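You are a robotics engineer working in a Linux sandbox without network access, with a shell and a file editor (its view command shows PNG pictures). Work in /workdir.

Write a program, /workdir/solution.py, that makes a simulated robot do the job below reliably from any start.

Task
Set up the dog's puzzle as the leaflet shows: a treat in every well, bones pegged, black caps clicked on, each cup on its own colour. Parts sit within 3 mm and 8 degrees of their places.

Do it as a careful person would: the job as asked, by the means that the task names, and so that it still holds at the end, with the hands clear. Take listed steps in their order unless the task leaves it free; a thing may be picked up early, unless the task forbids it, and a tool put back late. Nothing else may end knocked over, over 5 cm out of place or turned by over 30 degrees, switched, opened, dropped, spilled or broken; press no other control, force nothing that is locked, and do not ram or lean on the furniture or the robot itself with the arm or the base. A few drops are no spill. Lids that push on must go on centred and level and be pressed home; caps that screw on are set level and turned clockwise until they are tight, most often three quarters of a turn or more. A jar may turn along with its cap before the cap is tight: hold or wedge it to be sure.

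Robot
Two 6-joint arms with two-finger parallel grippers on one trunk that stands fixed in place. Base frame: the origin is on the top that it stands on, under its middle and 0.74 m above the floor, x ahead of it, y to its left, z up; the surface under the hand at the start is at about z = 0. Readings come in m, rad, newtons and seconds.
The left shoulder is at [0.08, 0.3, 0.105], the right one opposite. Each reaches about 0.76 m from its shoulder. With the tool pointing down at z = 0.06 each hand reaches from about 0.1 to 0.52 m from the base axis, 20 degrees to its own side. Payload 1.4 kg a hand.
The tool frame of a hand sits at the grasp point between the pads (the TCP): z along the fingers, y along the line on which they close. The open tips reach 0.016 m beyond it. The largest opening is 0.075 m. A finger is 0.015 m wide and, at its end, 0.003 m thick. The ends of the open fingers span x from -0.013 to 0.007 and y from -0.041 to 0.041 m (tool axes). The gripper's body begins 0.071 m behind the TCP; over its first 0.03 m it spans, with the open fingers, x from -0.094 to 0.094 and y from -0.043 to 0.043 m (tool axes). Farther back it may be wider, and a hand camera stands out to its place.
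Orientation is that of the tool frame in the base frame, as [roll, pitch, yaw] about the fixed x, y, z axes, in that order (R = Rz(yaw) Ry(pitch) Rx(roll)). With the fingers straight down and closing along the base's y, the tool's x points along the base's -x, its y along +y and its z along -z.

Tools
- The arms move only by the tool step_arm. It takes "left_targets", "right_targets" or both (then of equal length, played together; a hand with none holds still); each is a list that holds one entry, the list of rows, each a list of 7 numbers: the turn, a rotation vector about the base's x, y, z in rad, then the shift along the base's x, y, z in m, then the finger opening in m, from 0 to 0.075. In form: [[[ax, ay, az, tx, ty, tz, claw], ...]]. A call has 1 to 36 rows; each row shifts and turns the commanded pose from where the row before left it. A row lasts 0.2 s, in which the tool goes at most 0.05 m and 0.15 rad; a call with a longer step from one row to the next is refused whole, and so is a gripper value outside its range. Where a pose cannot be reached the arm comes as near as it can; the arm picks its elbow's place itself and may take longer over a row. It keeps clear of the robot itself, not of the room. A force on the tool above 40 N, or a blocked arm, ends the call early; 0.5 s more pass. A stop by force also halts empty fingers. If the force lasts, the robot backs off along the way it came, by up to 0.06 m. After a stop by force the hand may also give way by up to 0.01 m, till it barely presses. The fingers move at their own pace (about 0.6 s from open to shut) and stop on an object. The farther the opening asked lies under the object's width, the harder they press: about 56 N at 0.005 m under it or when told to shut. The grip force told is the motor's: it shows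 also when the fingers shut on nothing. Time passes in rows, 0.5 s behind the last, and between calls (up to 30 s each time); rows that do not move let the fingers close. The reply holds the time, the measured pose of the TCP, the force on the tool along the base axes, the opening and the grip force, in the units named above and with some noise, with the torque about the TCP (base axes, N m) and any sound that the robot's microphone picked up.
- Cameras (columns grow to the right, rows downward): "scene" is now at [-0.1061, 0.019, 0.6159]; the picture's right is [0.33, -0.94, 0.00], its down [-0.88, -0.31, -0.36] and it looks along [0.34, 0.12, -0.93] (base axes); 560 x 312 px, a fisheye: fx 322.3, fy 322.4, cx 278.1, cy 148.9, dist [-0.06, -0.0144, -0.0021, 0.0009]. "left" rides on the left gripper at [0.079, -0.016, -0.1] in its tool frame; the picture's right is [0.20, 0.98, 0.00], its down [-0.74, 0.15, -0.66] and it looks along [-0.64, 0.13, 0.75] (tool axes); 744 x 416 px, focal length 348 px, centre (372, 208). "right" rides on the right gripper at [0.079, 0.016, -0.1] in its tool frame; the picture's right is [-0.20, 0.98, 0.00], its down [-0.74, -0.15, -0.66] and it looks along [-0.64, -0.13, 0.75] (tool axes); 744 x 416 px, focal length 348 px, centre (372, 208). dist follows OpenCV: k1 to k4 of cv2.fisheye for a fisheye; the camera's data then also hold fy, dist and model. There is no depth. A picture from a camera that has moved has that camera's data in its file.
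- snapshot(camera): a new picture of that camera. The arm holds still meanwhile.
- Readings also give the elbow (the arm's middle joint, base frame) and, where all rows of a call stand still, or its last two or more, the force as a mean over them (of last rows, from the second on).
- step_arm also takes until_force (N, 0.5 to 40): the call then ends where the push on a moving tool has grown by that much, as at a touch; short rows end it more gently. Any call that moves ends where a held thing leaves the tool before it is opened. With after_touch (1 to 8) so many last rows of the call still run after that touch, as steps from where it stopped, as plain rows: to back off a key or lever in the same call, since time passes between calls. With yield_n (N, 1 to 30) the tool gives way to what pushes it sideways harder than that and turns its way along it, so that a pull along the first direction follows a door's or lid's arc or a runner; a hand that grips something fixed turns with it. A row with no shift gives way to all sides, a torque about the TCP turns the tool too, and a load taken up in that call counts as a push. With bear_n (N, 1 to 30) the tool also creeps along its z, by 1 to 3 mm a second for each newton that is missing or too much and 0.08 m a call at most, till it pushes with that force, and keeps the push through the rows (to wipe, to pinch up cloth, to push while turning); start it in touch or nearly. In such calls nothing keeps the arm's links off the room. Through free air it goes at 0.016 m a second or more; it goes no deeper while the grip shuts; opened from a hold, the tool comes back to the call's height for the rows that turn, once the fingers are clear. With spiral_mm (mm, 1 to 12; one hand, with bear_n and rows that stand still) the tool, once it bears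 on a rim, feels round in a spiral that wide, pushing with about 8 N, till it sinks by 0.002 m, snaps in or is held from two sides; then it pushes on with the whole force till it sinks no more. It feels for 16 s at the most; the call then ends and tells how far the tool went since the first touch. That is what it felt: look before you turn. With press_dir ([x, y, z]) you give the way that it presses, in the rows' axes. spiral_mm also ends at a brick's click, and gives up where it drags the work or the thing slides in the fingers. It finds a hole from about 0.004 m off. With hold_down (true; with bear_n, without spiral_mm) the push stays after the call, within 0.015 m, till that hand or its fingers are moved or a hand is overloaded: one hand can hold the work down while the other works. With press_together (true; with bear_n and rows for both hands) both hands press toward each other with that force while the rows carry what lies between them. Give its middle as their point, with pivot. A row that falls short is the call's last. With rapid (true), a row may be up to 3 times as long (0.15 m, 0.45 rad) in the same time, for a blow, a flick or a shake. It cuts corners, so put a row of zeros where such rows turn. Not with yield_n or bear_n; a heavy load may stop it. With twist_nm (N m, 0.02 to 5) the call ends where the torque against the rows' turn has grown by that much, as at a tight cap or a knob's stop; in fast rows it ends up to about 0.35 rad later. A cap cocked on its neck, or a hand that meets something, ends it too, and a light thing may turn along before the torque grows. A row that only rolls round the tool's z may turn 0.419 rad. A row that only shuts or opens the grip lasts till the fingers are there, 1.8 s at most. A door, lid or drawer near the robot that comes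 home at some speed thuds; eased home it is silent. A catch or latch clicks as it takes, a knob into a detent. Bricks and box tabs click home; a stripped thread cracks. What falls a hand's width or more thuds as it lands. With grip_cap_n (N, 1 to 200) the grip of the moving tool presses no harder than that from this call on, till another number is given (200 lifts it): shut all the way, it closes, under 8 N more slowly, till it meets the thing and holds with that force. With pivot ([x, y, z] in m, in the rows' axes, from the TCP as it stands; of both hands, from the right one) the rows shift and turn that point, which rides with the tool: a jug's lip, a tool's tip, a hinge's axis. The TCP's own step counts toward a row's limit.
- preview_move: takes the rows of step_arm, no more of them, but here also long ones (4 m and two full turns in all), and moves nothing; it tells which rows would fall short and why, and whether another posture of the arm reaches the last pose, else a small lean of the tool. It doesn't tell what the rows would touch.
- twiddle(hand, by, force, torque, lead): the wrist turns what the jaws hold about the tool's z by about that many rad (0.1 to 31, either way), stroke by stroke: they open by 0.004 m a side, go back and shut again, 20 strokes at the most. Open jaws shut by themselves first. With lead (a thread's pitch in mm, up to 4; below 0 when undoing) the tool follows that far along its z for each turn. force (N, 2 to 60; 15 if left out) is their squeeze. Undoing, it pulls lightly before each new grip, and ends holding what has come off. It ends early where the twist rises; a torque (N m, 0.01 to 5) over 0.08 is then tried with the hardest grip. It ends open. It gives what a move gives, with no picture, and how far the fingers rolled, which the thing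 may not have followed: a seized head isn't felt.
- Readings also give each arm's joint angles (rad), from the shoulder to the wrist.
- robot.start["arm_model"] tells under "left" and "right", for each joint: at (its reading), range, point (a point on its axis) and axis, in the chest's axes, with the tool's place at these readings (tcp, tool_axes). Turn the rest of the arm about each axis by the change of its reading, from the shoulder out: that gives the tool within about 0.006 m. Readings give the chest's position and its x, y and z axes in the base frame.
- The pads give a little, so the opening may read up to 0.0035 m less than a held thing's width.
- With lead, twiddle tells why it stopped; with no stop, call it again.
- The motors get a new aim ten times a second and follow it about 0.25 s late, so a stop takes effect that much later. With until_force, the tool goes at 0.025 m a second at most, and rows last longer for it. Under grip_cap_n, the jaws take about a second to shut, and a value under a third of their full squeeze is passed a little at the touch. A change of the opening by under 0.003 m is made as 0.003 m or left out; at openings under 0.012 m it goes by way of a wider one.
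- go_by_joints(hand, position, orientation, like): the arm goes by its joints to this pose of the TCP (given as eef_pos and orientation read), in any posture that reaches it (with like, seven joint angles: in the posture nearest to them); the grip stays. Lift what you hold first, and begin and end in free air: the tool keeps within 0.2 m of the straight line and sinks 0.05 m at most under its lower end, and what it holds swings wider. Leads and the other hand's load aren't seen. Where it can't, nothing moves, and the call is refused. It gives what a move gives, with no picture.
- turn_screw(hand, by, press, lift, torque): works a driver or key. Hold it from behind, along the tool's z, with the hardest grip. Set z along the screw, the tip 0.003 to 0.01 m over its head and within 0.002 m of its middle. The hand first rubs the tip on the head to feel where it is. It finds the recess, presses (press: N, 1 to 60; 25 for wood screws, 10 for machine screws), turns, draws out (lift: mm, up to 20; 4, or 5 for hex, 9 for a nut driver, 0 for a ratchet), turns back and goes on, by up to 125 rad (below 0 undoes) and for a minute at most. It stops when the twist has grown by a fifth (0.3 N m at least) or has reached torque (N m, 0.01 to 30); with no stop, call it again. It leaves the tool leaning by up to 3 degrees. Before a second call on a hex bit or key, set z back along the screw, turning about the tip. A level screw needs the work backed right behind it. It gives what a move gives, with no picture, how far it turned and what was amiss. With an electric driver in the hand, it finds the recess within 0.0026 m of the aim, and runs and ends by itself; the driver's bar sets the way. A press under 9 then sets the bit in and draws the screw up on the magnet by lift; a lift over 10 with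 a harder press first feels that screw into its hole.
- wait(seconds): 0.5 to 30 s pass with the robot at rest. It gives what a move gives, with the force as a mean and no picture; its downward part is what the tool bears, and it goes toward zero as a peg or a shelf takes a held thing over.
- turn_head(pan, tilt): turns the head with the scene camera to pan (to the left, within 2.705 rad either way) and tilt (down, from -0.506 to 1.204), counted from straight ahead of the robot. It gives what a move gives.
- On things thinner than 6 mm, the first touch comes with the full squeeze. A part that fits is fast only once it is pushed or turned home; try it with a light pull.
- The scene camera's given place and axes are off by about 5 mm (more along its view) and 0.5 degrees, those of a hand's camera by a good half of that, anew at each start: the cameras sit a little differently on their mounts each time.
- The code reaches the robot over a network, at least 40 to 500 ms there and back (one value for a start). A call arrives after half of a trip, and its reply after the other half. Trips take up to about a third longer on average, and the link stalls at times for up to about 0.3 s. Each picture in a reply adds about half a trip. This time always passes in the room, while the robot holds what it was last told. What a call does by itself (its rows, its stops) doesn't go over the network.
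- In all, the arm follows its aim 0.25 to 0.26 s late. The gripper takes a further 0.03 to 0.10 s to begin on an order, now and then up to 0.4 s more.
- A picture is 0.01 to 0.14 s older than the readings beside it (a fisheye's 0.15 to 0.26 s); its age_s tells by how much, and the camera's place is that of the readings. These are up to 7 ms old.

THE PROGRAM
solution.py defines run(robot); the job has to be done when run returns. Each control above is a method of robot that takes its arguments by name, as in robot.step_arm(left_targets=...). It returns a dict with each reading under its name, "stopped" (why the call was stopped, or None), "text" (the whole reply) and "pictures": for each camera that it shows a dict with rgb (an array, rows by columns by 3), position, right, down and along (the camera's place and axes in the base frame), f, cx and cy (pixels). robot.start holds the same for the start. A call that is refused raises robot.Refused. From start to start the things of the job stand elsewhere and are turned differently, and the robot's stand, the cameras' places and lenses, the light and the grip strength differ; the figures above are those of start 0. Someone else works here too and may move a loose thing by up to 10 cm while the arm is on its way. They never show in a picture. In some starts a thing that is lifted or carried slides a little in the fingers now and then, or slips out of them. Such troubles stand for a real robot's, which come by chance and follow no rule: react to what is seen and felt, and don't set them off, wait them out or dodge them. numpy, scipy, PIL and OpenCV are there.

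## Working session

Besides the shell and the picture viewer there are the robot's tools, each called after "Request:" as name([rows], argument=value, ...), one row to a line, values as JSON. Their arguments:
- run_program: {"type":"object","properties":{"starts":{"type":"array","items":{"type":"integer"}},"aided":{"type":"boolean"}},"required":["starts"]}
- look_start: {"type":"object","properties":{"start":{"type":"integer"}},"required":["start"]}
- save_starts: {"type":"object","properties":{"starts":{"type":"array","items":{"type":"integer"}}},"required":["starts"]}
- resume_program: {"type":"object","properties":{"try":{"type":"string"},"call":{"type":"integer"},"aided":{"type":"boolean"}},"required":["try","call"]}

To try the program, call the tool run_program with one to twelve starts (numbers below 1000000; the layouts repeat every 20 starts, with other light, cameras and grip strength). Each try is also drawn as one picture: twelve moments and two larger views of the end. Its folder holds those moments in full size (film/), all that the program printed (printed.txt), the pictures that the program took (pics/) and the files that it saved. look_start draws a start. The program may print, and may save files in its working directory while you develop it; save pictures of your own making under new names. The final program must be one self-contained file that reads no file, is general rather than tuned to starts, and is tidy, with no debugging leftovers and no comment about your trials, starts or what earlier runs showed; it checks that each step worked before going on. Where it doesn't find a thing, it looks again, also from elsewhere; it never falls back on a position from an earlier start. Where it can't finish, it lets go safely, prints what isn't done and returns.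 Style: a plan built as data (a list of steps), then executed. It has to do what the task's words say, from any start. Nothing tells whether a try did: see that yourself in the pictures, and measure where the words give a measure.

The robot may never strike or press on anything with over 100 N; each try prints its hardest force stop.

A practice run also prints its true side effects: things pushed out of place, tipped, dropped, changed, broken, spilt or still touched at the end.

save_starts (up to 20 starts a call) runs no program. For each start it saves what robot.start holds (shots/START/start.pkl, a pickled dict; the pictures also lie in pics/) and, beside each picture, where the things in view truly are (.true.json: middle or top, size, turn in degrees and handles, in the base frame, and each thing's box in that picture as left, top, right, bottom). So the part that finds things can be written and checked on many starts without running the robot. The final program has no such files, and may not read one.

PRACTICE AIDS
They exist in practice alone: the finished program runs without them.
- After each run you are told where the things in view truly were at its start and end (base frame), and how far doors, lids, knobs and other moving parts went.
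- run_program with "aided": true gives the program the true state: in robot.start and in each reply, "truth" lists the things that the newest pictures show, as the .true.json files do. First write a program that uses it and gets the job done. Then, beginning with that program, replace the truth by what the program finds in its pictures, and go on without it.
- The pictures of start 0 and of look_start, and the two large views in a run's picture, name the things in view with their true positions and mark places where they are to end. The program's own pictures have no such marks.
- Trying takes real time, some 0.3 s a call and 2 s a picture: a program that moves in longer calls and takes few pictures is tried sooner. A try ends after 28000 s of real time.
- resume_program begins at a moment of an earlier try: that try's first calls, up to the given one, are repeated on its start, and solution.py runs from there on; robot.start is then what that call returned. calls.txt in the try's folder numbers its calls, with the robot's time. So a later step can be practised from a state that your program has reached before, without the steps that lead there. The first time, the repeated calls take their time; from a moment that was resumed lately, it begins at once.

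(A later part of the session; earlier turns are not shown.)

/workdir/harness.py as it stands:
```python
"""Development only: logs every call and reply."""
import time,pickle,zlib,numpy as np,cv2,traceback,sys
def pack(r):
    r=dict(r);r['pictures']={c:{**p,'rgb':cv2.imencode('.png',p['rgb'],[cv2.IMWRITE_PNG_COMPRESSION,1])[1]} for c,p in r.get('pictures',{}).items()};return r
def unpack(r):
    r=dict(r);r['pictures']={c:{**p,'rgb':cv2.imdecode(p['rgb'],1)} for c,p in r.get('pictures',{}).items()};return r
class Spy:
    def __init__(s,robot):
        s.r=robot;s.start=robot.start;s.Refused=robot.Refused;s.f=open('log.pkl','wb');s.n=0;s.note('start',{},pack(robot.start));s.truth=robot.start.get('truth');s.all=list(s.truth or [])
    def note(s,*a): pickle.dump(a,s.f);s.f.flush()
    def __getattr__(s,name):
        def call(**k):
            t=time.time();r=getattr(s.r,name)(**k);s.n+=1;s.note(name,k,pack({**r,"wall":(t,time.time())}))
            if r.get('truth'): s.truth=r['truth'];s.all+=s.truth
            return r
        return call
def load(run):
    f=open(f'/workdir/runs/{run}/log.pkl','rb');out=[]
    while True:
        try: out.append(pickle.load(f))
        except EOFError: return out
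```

```bash
cd /workdir; ls; wc -l src/*; cat build.sh; cat dev.py; cat solution.py
```

```text
X.pkl
__pycache__
bd.py
bfit.py
build.sh
bund.py
cam.py
ck.py
core.py
cp.py
cp2.py
crop.py
dev.py
dim2.py
dims.py
ed.py
err.py
err2.py
ffit.py
harness.py
hb.py
hc.py
hs.py
ins.py
jd.py
k0.py
k1.py
kin.py
kv.py
kv2.py
lg.sh
lk.py
mont.py
nb.py
pics
pr.py
pr2.py
rm.py
rp.py
runs
shots
show.py
sl.py
solution.py
src
start0
surv.py
surv2.py
sv.py
t.py
t2.py
t3.py
t4.py
tab.py
tm.py
v
wr.py
x_close.py
x_probe.py
x_survey.py
   194 src/a_geometry.py
   318 src/b_vision.py
   139 src/bb_shapes.py
   236 src/c_arm.py
   363 src/d_survey.py
    72 src/e_room.py
   196 src/f_moves.py
   560 src/g_job.py
  2078 total
#!/bin/bash
cd /workdir; cat $(LC_ALL=C ls src/*.py) > core.py
"""Development only."""
import sys,os,pickle,time,json,traceback
import core
from core import *
from harness import Spy
np.set_printoptions(precision=1,suppress=True,linewidth=170)
KINDS={k.name:k for k in KIT}
def kind_of(t):
    n=t['name'].split();return CUPS.get(n[0]) if n[-1]=='cup' else dict(treat=TREAT,paddle=BONE,cap=CAP,peg=PEG).get(n[-1])
class P(pickle.Pickler):
    def persistent_id(s,o):
        if isinstance(o,Kind): return 'k'+o.name
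        if isinstance(o,Shape): return 's'+[k for k in KIT if k.shape is o][0].name
        if isinstance(o,Spy): return 'robot'
        if callable(o) and getattr(o,'__name__','')=='outline': return 'outline'
class U(pickle.Unpickler):
    robot=None
    def persistent_load(s,i):
        return KINDS[i[1:]] if i[0]=='k' else KINDS[i[1:]].shape if i[0]=='s' else s.robot if i=='robot' else board_outline(['green','red','yellow','purple'])
def packed(v):
    v=copy(v);v.rgb=cv2.imencode('.png',np.uint8(v.rgb+.5),[cv2.IMWRITE_PNG_COMPRESSION,1])[1];v.hsv=None;v.hidden=cv2.imencode('.png',v.hidden)[1];return v
def unpacked(v):
    v=copy(v);v.rgb=np.float32(cv2.imdecode(v.rgb,1));v.hsv=to_hsv(v.rgb);v.hidden=cv2.imdecode(v.hidden,0);return v
def kept(run):
    f=open(f'/workdir/runs/{run}/keep.pkl','rb');out=[]
    while True:
        try: out.append(U(f).load())
        except EOFError: return out
def state(run,n): return U(open(f'/workdir/runs/{run}/state_{n}.pkl','rb')).load()
def run(robot,resume=None,only=None,main=None,LIMIT=2700):
    T0=time.time()
    robot=Spy(robot);lf=open('log.txt','w');kf=open('keep.pkl','wb')
    def log(*a): print('[%d]'%robot.n,*a,file=lf,flush=True)
    def keep(tag,view,things,job):
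        if time.time()-T0>LIMIT: print('dev time limit');raise SystemExit
        if tag=='step':
            log('==',view.name,'cpu %d'%time.process_time());P(open(f'state_{robot.n}.pkl','wb')).dump(job);return
        P(kf).dump((tag,robot.n,packed(view),[copy(t) for t in things],robot.truth,job.board));kf.flush()
        if tag in('inspect','held','after') and robot.truth:
            p=things[0];T=[t for t in robot.truth if kind_of(t) is p.kind]
            if T:
                c=carry(p.pose,-X*.01*(p.kind is BONE));t=min(T,key=lambda t:norm(c-t['centre']))
                log('    truth-found',(np.array(t['centre'])-c)*1000,'tilt',t['tilt'],*(['yaw %.1f'%np.degrees(wrap(np.radians(t['yaw']+90)-heading(p.pose[1][:,0])))] if p.kind is BONE else []))
    core.log=log;core.keep=keep;core.print=lambda *a:(print(*a),log('!!',*a))
    if resume:
        u=U(open(f'/workdir/runs/{resume[0]}/state_{resume[1]}.pkl','rb'));u.robot=robot;job=u.load();robot.n=resume[1]
    else: job=Job(robot)
    if only:
        mp=core.make_plan
        if job.plan: only(job.plan)
        core.make_plan=lambda c:only(mp(c))
    try: (main or Job.run)(job)
    except SystemExit: pass
    finally: log('end cpu %d'%time.process_time());print('calls',robot.n,'cpu',int(time.process_time()),'MB',__import__('resource').getrusage(0).ru_maxrss//1024)
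import sys;sys.path.insert(0,'/workdir')
import dev
from dev import *
def clear(hand,q,gap):
    pose,j,_=links(hand,q);own=carry(pose,hand_points(gap))
    return min(TRUNK.distances(own,floor=-1).min(),(to_segment(own,j[1],j[2])-.047).min())
def main(job,N=45):
    job.attempt();rng=np.random.default_rng(int(abs(job.robot.start['left_eef_pos'][2])*1e6)+int(job.board[0][1]*1e6+1e6));out=[]
    while len(out)<N:
        arm=job.arms[rng.integers(2)];h=arm.hand
        c=[arm_base('left'),arm_base('right'),np.zeros(3)][rng.choice(3,p=[.42,.42,.16])]
        p=c*[1,1,0]+level(rng.uniform(-1.9,1.9))*rng.uniform(.06,.2)+Z*rng.uniform(.005,.04)
        R=turn(level(rng.uniform(0,6.3))*rng.uniform(0,.7))@tool_axes(rng.uniform(0,6.3))
        q=solve_joints(h,(p,R));gap=arm.opening
        if joint_margins(q).min()<.06 or not -.03<clear(h,q,gap)<-.002: continue
        best=None
        for d in unit(rng.normal(size=(12,3))+Z*.7):
            Q=np.array([solve_joints(h,(p+d*s,R)) for s in np.linspace(.066,0,23)])
            if joint_margins(Q).min()>.05 and clear(h,Q[0],gap)>.028 and d[2]>-.1: best=Q;break
        if best is None: continue
        t=tucked(arm,np.clip(-Q[0][0],-1.3,2),.35,.23,.7)
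        path=np.vstack([np.linspace(arm.aim,t,7)[1:],np.linspace(t,Q[0],8)[1:-1],Q])
        if min(clear(h,x,gap) for x in path[:12])<.025: continue
        P=[forward(h,x) for x in [arm.aim,*path]];rows=[[*map(float,np.roll(difference(b,a),3)),gap] for a,b in zip(P,P[1:])]
        try: r=job.robot.preview_move(**{h+'_targets':[rows]})
        except job.robot.Refused as e: print(e);out.append(None);continue
        out.append((h,gap,path,r['text']))
    pickle.dump(out,open('probe.pkl','wb'))
def run(robot): dev.run(robot,main=main)
```

```bash
cd /workdir; cat src/a_geometry.py src/b_vision.py
```

```text
"""Sets up the dog's puzzle in the leaflet's order: treats, bones, caps, pegs, cups.

The head camera tells roughly where things are. The hand cameras then fit each thing's outline,
and every look at the board also calibrates that arm. Lengths are in m, angles in rad, and a
pose is a pair (position, rotation matrix) in the base frame.
"""
from contextlib import suppress
from copy import copy
from dataclasses import dataclass
from itertools import permutations, product

import cv2
import numpy as np
from scipy.ndimage import binary_erosion
from scipy.spatial.transform import Rotation

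# ---------------------------------------------------------------------------------- geometry

MOST_TROUBLES = 8  #D
def log(*a): pass  #D
def keep(*a, **k): pass  #D
X, Y, Z = np.eye(3)
ORIGIN = np.zeros(3), np.eye(3)


def turn(vector):
    return Rotation.from_rotvec(vector).as_matrix()


def turn_of(matrix):
    return Rotation.from_matrix(matrix).as_rotvec()


def about_x(a):
    c, s = np.cos(a), np.sin(a)
    return np.array([[1, 0, 0], [0, c, -s], [0, s, c]])


def about_y(a):
    c, s = np.cos(a), np.sin(a)
    return np.array([[c, 0, s], [0, 1, 0], [-s, 0, c]])


def about_z(a):
    c, s = np.cos(a), np.sin(a)
    return np.array([[c, -s, 0], [s, c, 0], [0, 0, 1]])


def norm(v):
    return np.linalg.norm(v, axis=-1)


def dot(a, b):
    return (a * b).sum(-1)


def unit(v):
    return v / (norm(v)[..., None] + 1e-12)


def wrap(a):
    return (a + np.pi) % (2 * np.pi) - np.pi


def heading(v):
    return np.arctan2(v[1], v[0])


def level(a):
    """Level unit vectors with the headings a."""
    return np.stack([np.cos(a), np.sin(a), np.zeros_like(a)], -1)


def angle_between(a, b):
    return np.arccos(np.clip(unit(a) @ unit(b), -1, 1))


def swing(a, b):
    """The least rotation that takes direction a to direction b."""
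    axis = np.cross(a, b)
    return turn((unit(axis) if norm(axis) > 1e-9 else X) * angle_between(a, b))


def chain(a, b):
    return a[0] + a[1] @ b[0], a[1] @ b[1]


def inverse(a):
    return -a[1].T @ a[0], a[1].T


def carry(pose, points):
    return np.asarray(points) @ pose[1].T + pose[0]


def shifted(pose, by):
    return pose[0] + by, pose[1]


def nudged(pose, step):
    return pose[0] + step[:3], turn(step[3:]) @ pose[1]


def difference(a, b):
    return np.concatenate([a[0] - b[0], turn_of(a[1] @ b[1].T)])


def axes_along(up):
    """The axes whose z points along up and whose y is level."""
    return about_z(heading(up)) @ about_y(angle_between(up, Z))


def tool_axes(yaw, lean=0.0):
    """Fingers down, the camera facing along yaw; a lean points the fingers the way it faces."""
    return about_z(yaw) @ about_y(np.pi - lean)


# -------------------------------------------------------------------------------- kinematics

SIDE = {"left": 1.0, "right": -1.0}
UPPER_ARM, FOREARM, ELBOW_BEND, WRIST = 0.264, np.hypot(0.245, 0.06), np.arctan2(0.06, 0.245), 0.074
WRIST_TO_TCP = np.array([0.044, 0.0, 0.1663])
JOINT_LOW = np.array([-2.583, -1.536, ELBOW_BEND + 0.15, -1.536, 0.035, -2.059])
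JOINT_HIGH = np.array([3.019, 2.059, 3.054, 1.536, 3.107, 2.059])
FULL_GAP = 0.075
TIP = 0.0165
PAD = np.array([-0.002, 0.0, TIP - 0.005])


def arm_base(hand):
    return np.array([0.06, 0.3 * SIDE[hand], 0.105])


def links(hand, q):
    """The tool's pose, and a point on and the direction of each joint's axis."""
    s = SIDE[hand]
    base = arm_base(hand)
    r1 = about_z(-s * q[0])
    shoulder = base + 0.02 * r1[:, 0]
    elbow = shoulder + UPPER_ARM * (r1 @ about_y(q[1]))[:, 2]
    r3 = r1 @ about_y(q[1] + q[2] - np.pi / 2)
    wrist = elbow + r3 @ [0.245, 0.0, 0.06]
    r4 = r3 @ about_y(q[3])
    palm = wrist + WRIST * r4[:, 0]
    axes = r4 @ about_z(s * (q[4] - np.pi / 2)) @ about_x(-s * q[5]) @ about_y(np.pi / 2)
    points = np.array([base, shoulder, elbow, wrist, palm, palm])
    directions = np.array([-s * Z, r1[:, 1], r1[:, 1], r1[:, 1], s * r4[:, 2], -s * axes[:, 2]])
    return (palm + axes @ WRIST_TO_TCP, axes), points, directions


def forward(hand, q):
    return links(hand, q)[0]


def solve_joints(hand, pose):
    """The joint angles for a tool pose (or an array of them), elbow up; NaN where the arm is too short."""
    s = SIDE[hand]
    x, y, z = np.moveaxis(pose[0] - pose[1] @ WRIST_TO_TCP - arm_base(hand), -1, 0)
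    bearing = np.arctan2(y, x)
    (y_out, y_across, y_up), (z_out, z_across, z_up) = (
        (dot(axis, level(bearing)), dot(axis, level(bearing + np.pi / 2)), axis[..., 2])
        for axis in (pose[1][..., 1], pose[1][..., 2]))
    pitch, side = np.arctan2(-z_up, z_out), np.arcsin(np.clip(z_across, -1, 1))
    out, up = np.hypot(x, y) - 0.02 - WRIST * np.cos(pitch), z + WRIST * np.sin(pitch)
    cosine = (out**2 + up**2 - UPPER_ARM**2 - FOREARM**2) / (2 * UPPER_ARM * FOREARM)
    fold = np.arccos(np.where(np.abs(cosine) < 1, cosine, np.nan))
    q2 = np.arctan2(out, up) - np.arctan2(FOREARM * np.sin(fold), UPPER_ARM + FOREARM * cosine)
    q3 = fold + ELBOW_BEND
    roll = np.arctan2(y_out * np.sin(pitch) + y_up * np.cos(pitch),
                      y_across * np.cos(side) + (y_up * np.sin(pitch) - y_out * np.cos(pitch)) * np.sin(side))
    return np.stack([-s * bearing, q2, q3, pitch - q2 - q3 + np.pi / 2, np.pi / 2 + s * side, -s * roll], -1)


def joint_margins(q):
    return np.nan_to_num(np.minimum(q - JOINT_LOW, JOINT_HIGH - q), nan=-1.0)


def jacobian(hand, q, point=np.zeros(3)):
    """Shift of a point of the tool and turn of the tool, per joint."""
    pose, points, directions = links(hand, q)
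    return np.vstack([np.cross(directions, carry(pose, point) - points).T, directions.T])


def gravity_torques(hand, q):
    pose, points, directions = links(hand, q)
    masses = [((points[1] + points[2]) / 2, 1.2, 2), ((points[2] + points[3]) / 2, 1.0, 3),
              (points[4], 0.7, 4), (points[4] + pose[1] @ [0.01, 0.0, 0.07], 0.6, 6)]
    torques = np.zeros(6)
    for centre, kg, n in masses:
        lever = centre - points[:n]
        torques[:n] += 9.81 * kg * (lever[:, 0] * directions[:n, 1] - lever[:, 1] * directions[:n, 0])
    return torques


# ------------------------------------------------------------------------ pictures and colours

# name: (middle hue, hue half-width, saturation range, brightness range)
COLOURS = {
    "blue": (211, 18, (0.22, 1.1), (0.10, 1.1)),
    "green": (128, 28, (0.28, 1.1), (0.08, 1.1)),
    "red": (1, 15, (0.33, 1.1), (0.12, 1.1)),
    "yellow": (50, 9, (0.36, 1.1), (0.12, 1.1)),
    "purple": (272, 26, (0.22, 1.1), (0.10, 1.1)),
    "orange": (24, 9, (0.62, 1.1), (0.15, 1.1)),
    "tan": (38, 9, (0.30, 0.90), (0.12, 1.1)),
    "marrow": (6, 18, (0.30, 1.1), (0.08, 0.70)),
    "white": (0, 999, (-1, 0.22), (0.42, 1.1)),
    "black": (0, 999, (-1, 0.30), (-1, 0.36)),
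    "grey": (0, 999, (-1, 0.28), (-1, 0.52)),
    "dark": (0, 999, (-1, 1.1), (-1, 0.42)),
    "warm": (32, 18, (0.2, 1.1), (0.12, 1.1)),
    "wood": (30, 11, (0.16, 0.72), (0.12, 1.1)),
    "mat": (0, 999, (-1, 0.25), (0.14, 0.62)),
    "any": (0, 999, (-1, 1.1), (-1, 1.1)),
}
COLOUR_INDEX = {name: i for i, name in enumerate(COLOURS)}
COLOUR_TABLE = np.array([[h, w, *s, *v] for h, w, s, v in COLOURS.values()], np.float32)
BRIGHTER = np.array([{"white": 1, "black": -1}.get(name, 0) for name in COLOURS])


def to_hsv(rgb):
    return cv2.cvtColor(np.float32(rgb).reshape(1, -1, 3) / 255, cv2.COLOR_RGB2HSV).reshape(rgb.shape)


def likeness(hsv, colour):
    """How well colours match a named colour (or an array of colour numbers), from 0 to 1."""
    row = COLOUR_TABLE[COLOUR_INDEX[colour] if isinstance(colour, str) else colour]
    hue, width, s_low, s_high, v_low, v_high = np.moveaxis(row, -1, 0)
    h, s, v = np.moveaxis(hsv, -1, 0)
    inside = np.minimum.reduce([(width - np.abs((h - hue + 180) % 360 - 180)) / 6, (s - s_low) / 0.1,
                                (s_high - s) / 0.1, (v - v_low) / 0.1, (v_high - v) / 0.1])
    return np.clip(inside + 0.5, 0, 1)


def sample(image, pixels):
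    flat = np.float32(pixels).reshape(-1, pixels.shape[-2], 2)
    values = cv2.remap(image, flat, None, cv2.INTER_LINEAR, borderMode=cv2.BORDER_REPLICATE)
    return values.reshape(pixels.shape[:-1] + image.shape[2:])


class View:
    """A picture, the pose of its camera, and a mask of the pixels that the robot hides."""

    def __init__(self, picture, pose=None):
        self.rgb = cv2.GaussianBlur(np.float32(picture["rgb"]), (0, 0), 0.6)
        self.hsv = to_hsv(self.rgb)
        axes = np.array([picture["right"], picture["down"], picture["along"]]).T
        self.pose = pose or (np.array(picture["position"]), turn(turn_of(axes)))
        self.focal = np.array([picture["f"], picture.get("fy", picture["f"])])
        self.centre = np.array([picture["cx"], picture["cy"]]) - 0.5
        self.fisheye = [*picture["dist"][::-1], 1.0] if "dist" in picture else None
        self.hidden = np.zeros(self.rgb.shape[:2], np.uint8)

    def project(self, points):
        local = (np.asarray(points) - self.pose[0]) @ self.pose[1]
        if self.fisheye is None:
            scale = 1 / np.maximum(local[..., 2], 0.005)
        else:
            radius = norm(local[..., :2]) + 1e-9
            angle = np.minimum(np.arctan2(radius, local[..., 2]), 1.5)
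            scale = angle * np.polyval(self.fisheye, angle**2) / radius
        return local[..., :2] * scale[..., None] * self.focal + self.centre

    def on_plane(self, pixels, height):
        """Where the rays through pixels meet a level plane."""
        flat = (np.asarray(pixels, float) - self.centre) / self.focal
        if self.fisheye is not None:
            angle = radius = norm(flat) + 1e-9
            for _ in range(8):
                angle = radius / np.polyval(self.fisheye, angle**2)
            flat = flat * (np.tan(angle) / radius)[..., None]
        rays = np.concatenate([flat, np.ones_like(flat[..., :1])], -1) @ self.pose[1].T
        return self.pose[0] + rays * (height - self.pose[0][2]) / np.minimum(rays[..., 2:], -0.05)

    def seen_from(self, pose):
        """A copy with another pose and a mask of its own."""
        other = copy(self)
        other.pose, other.hidden = pose, self.hidden.copy()
        return other

    def hide(self, points, margin=0):
        """Masks the hull of the points."""
        hull = cv2.convexHull(np.int32(np.clip(self.project(points), -5000, 5000).round()))
        cv2.fillConvexPoly(self.hidden, hull, 1)
        if margin:
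            cv2.polylines(self.hidden, [hull], True, 1, 2 * margin)

    def hide_line(self, points):
        """Masks a closed line."""
        cv2.polylines(self.hidden, [np.int32(np.clip(self.project(points), -5000, 5000).round())], True, 1, 3)

    def shows(self, pixels, border=4):
        size = np.array(self.hidden.shape[::-1])
        column, row = np.moveaxis(np.clip(pixels.round(), 0, size - 1).astype(int), -1, 0)
        return ((pixels >= border) & (pixels < size - border)).all(-1) & (self.hidden[row, column] == 0)


# ------------------------------------------------------------------------------ outline fitting

def edge(points, tangents, outward, inner, outer="any"):
    """Outline samples: point, tangent, outward direction, and the colours inside and outside."""
    columns = np.broadcast_arrays(points, tangents, outward)
    colours = np.tile([COLOUR_INDEX[inner], COLOUR_INDEX[outer]], (len(points), 1))
    return np.hstack([*columns, colours])


def line(a, b, outward, count, inner, outer="any"):
    a, b = np.array(a, float), np.array(b, float)
    points = a + np.outer((np.arange(count) + 0.5) / count, b - a)
    return edge(points, unit(b - a), np.array(outward, float), inner, outer)


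def circle(centre, radius, count, inner, outer="any"):
    outward = level((np.arange(count) + 0.5) * 2 * np.pi / count)
    return edge(np.array(centre) + radius * outward, np.cross(Z, outward), outward, inner, outer)


def behind_column(points, eye, foot, radius, height):
    """Which points an upright cylinder hides from the eye."""
    rays = eye - points
    offset = points[:, :2] - foot[:2]
    a, b = (rays[:, :2] ** 2).sum(1) + 1e-12, (rays[:, :2] * offset).sum(1)
    root = b**2 - a * ((offset**2).sum(1) - radius**2)
    half = np.sqrt(np.maximum(root, 0))
    enter, leave = np.maximum((-b - half) / a, 0), (-b + half) / a
    return ((root > 0) & (leave > 0) & (points[:, 2] + enter * rays[:, 2] < foot[2] + height)
            & (points[:, 2] + leave * rays[:, 2] > foot[2]))


def cast(view, outline, pose):
    """The samples of an outline that a view shows: points, pixels, outward normals, colours."""
    samples = outline(carry(inverse(pose), view.pose[0]))
    points = carry(pose, samples[:, :3])
    pixels = view.project(points)
    along, out = (view.project(points + 1e-4 * samples[:, i:i + 3] @ pose[1].T) - pixels for i in (3, 6))
    normals = unit(along[:, ::-1] * [1, -1])
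    normals *= np.where((normals * out).sum(1) < 0, -1, 1)[:, None]
    seen = view.shows(pixels)
    return points[seen], pixels[seen], normals[seen], samples[seen, 9:].astype(int)


def edge_strength(before, after, inside, outside, colours):
    """Colour step between two sides of an edge, and how well the sides have the right colours."""
    inner, outer = colours[:, :1], colours[:, 1:]
    contrast = np.clip(BRIGHTER[inner] * np.log((inside[..., 2] + 0.02) / (outside[..., 2] + 0.02)) / 0.3, -0.5, 1)
    unlike = 1 - 0.6 * likeness(outside, inner) * (1 - contrast)
    beyond = np.where(outer == COLOUR_INDEX["any"], unlike, likeness(outside, outer))
    return norm(after - before), likeness(inside, inner) * beyond


def find_edges(view, pixels, normals, colours, reach):
    """How far along its normal each sample's edge lies, and how clear it is (0 to 1)."""
    offsets = np.arange(-reach - 3.5, reach + 3.6, 0.5)
    across = pixels[:, None] + normals[:, None] * offsets[:, None]
    rgb = sample(view.rgb, across)
    hsv = to_hsv(rgb)
    step, match = edge_strength(rgb[:, 3:-7], rgb[:, 7:-3], hsv[:, :-10], hsv[:, 10:], colours)
    offsets = offsets[5:-5]
    peak = np.zeros(step.shape, bool)
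    peak[:, 1:-1] = (step[:, 1:-1] >= step[:, :-2]) & (step[:, 1:-1] > step[:, 2:])
    clear = peak * view.shows(across[:, 5:-5], border=0) * match * step**2 / (step**2 + 14.0**2)
    best = np.clip((clear * step**0.3 * np.exp(-0.5 * (offsets / reach) ** 2)).argmax(1), 2, len(offsets) - 3)
    rows = np.arange(len(best))
    a, b, c = (step[rows, best + i] for i in (-2, 0, 2))
    fine = np.clip((a - c) / (2 * np.minimum(a - 2 * b + c, -1e-6)), -1, 1)
    return offsets[best] + fine, clear[rows, best]


@dataclass
class Fit:
    pose: tuple
    score: float = 0.0
    count: int = 0
    information: np.ndarray = None


def spread(*sigmas):
    """The information matrix of independent errors."""
    return np.diag(1 / np.array(sigmas, float) ** 2)


def fit_outline(views, outline, pose, information, reaches, prior=None):
    """Moves a pose till the outline lies on the edges in the views, held loosely to a prior."""
    prior = prior or pose
    fit = Fit(pose)
    for reach in reaches:
        rows, offsets, clear = [], [], []
        for view in views:
            points, pixels, normals, colours = cast(view, outline, pose)
            if len(points):
                offset, clarity = find_edges(view, pixels, normals, colours, reach)
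                slope = np.stack([((view.project(points + 1e-5 * a) - pixels) * normals).sum(1) / 1e-5
                                  for a in (X, Y, Z)], 1)
                rows.append(np.hstack([slope, np.cross(points - pose[0], slope)]))
                offsets.append(offset)
                clear.append(clarity)
        if sum(map(len, rows)) < 10:
            return Fit(pose)
        rows, offsets, clear = np.vstack(rows), np.concatenate(offsets), np.concatenate(clear)
        step = np.zeros(6)
        for width in (reach / 2, reach / 3, reach / 4):
            weights = clear / (1 + ((offsets - rows @ step) / width) ** 2) / max(1.0, reach / 3) ** 2
            seen = (rows.T * weights) @ rows
            step = np.linalg.solve(seen + information,
                                   (rows.T * weights) @ offsets - information @ difference(pose, prior))
        pose = nudged(pose, step)
        agree = clear * np.exp(-0.5 * ((offsets - rows @ step) / 0.8) ** 2)
        fit = Fit(pose, agree.mean(), len(agree), seen)
    return fit


def camera_seen(view, fit, truth):
    """The camera's true pose and its covariance, from the fit of a thing whose pose is known."""
    camera = chain(truth, chain(inverse(fit.pose), view.pose))
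    lever = np.eye(6)
    lever[:3, 3:] = np.cross(np.eye(3), camera[0] - truth[0]).T
    return camera, lever @ np.linalg.inv(fit.information + np.eye(6)) @ lever.T


def search_shifts(view, outline, pose, span, stride=2.0):
    """Scores the outline at shifts within span pixels; gives the shifts and their scores."""
    _, pixels, normals, colours = cast(view, outline, pose)
    steps = np.arange(-span, span + 0.1, stride)
    shifts = np.stack(np.meshgrid(steps, steps), -1).reshape(-1, 2)
    if len(pixels) < 10:
        return shifts, np.zeros(len(shifts))
    thin = slice(None, None, 1 + len(pixels) // 160)
    depth = np.clip(norm(pixels.std(0)) / 5, 1.3, 2.5)
    pixels, normals, colours = pixels[thin, None] + shifts, normals[thin, None], colours[thin]
    before, after = (sample(view.rgb, pixels + side * normals) for side in (-depth, depth))
    step, match = edge_strength(before, after, to_hsv(before), to_hsv(after), colours)
    seen = view.shows(pixels)
    return shifts, (seen * match * step**2 / (step**2 + 25.0**2)).sum(0) / (0.7 * seen.sum(0) + 0.3 * len(seen))


# ------------------------------------------------------------------------- the board and the hand

MAT_TOP, BOARD_TOP = 0.009, 0.039
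BOARD_HALF = np.array([0.09, 0.14])
RINGS = [np.array([-0.052, y, 0.0]) for y in (0.102, 0.034, -0.034, -0.102)]
POSTS = [np.array([0.052, y, 0.0]) for y in (0.068, -0.068)]
BONE_WELLS = [post + Y * side for post in POSTS for side in (0.036, -0.036)]
PEG_HOLES = [post - X * 0.032 for post in POSTS]
RING_RADIUS, COLLAR_RADIUS, COLLAR_BORE, COLLAR_HEIGHT = 0.026, 0.0175, 0.01315, 0.0074
WELL_RADIUS, HOLE_RADIUS, CHAMFER = 0.01258, 0.00435, 0.00125
POST_RADIUS, POST_HEIGHT = 0.0051, 0.036
CUP_COLOURS = ("purple", "yellow", "red", "green")


def board_outline(ring_colours):
    def outline(eye):
        parts = []
        for ring, colour in zip(RINGS, ring_colours):
            rim = circle(ring + Z * 0.0001, RING_RADIUS, 48, colour, "blue")
            parts.append(rim[~behind_column(rim[:, :3], eye, ring, COLLAR_RADIUS + 0.001, COLLAR_HEIGHT + 0.001)])
        for centre, radius, count in [(c, WELL_RADIUS, 32) for c in BONE_WELLS] + [(c, HOLE_RADIUS, 16) for c in PEG_HOLES]:
            rim = circle(centre, radius, count, "dark", "blue")
            rays = eye - rim[:, :3]
            near = (rays * rim[:, 6:9]).sum(1) > rays[:, 2]
            rim[:, :3] += CHAMFER * np.where(near[:, None], rim[:, 6:9], -Z)
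            parts.append(rim)
        for post in POSTS:
            for side in (-1, 1):
                out = level(heading(eye - post) + side * np.arccos(min(POST_RADIUS / norm((eye - post)[:2]), 1)))
                foot = post + POST_RADIUS * out
                parts.append(line(foot + Z * 0.002, foot + Z * (POST_HEIGHT - 0.003), out, 14, "white"))
        corners = [np.append(BOARD_HALF * signs, 0) for signs in ((1, 1), (-1, 1), (-1, -1), (1, -1))]
        for a, b in zip(corners, corners[1:] + corners[:1]):
            parts.append(line(a, b, np.cross(b - a, Z), 40, "blue"))
        return np.vstack(parts)
    return outline


# Corners of a finger in the tool frame; y counts outward from its pad.
PAD_TIP_NEAR, PAD_TIP_FAR = np.array([0.0052, 0.0005, TIP]), np.array([-0.0079, 0.0005, TIP])
PAD_ROOT_NEAR, PAD_ROOT_FAR = np.array([0.0052, 0.0005, -0.0395]), np.array([-0.0478, 0.0005, -0.0395])
BACK_TIP, BACK_KINK = np.array([0.0052, 0.0033, TIP]), np.array([0.0067, 0.0073, -0.0129])
BACK_ROOT, BACK_HEEL = np.array([0.0067, 0.0225, -0.0495]), np.array([0.0067, 0.026, -0.07])
CAMERA_MOUNT = {"left": (np.array([0.079, -0.016, -0.1]), turn([-0.5996, -0.488, 1.3036])),
                "right": (np.array([0.079, 0.016, -0.1]), turn([-0.5147, -0.6322, 1.6899]))}


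def on_finger(points, side, gap):
    return (np.array(points) + Y * gap / 2) * [1, side, 1]


def finger_outline(gap):
    def outline(eye):
        parts = []
        for side in (1, -1):
            edges = [(BACK_TIP, BACK_KINK, Y, 12), (BACK_KINK, BACK_ROOT, Y, 20), (PAD_TIP_NEAR, BACK_TIP, Z, 3)]
            if side * eye[1] < gap / 2 - 0.002:
                edges += [(PAD_TIP_FAR, PAD_ROOT_FAR, -X, 24), (PAD_TIP_FAR, PAD_TIP_NEAR, Z, 6)]
            else:
                edges += [(PAD_TIP_NEAR, PAD_ROOT_NEAR, -Y, 24)]
            for a, b, outward, count in edges:
                trim = unit(b - a) * 0.001 + (b - a) * 0.05
                a, b = on_finger([a + trim, b - trim - (b - a) * 0.08 * (count > 12)], side, gap)
                parts.append(line(a, b, outward * [1, side, 1], count, "grey"))
        return np.vstack(parts)
    return outline


def hide_fingers(view, pose, gap):
    far_kink = BACK_KINK * [0, 1, 1] - X * 0.025
    end = [PAD_TIP_NEAR, PAD_TIP_FAR, BACK_TIP, BACK_KINK, far_kink, PAD_ROOT_NEAR, PAD_ROOT_FAR]
    root = [BACK_KINK, far_kink, BACK_ROOT, BACK_HEEL, PAD_ROOT_FAR, PAD_ROOT_NEAR - Z * 0.04]
    for side, piece in product((1, -1), (end, root)):
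        view.hide(carry(pose, on_finger(piece, side, gap)), margin=2)
    view.hide(carry(pose, list(product((0.007, -0.06), (-0.06, 0.06), (-0.06, -0.09)))), margin=2)
```

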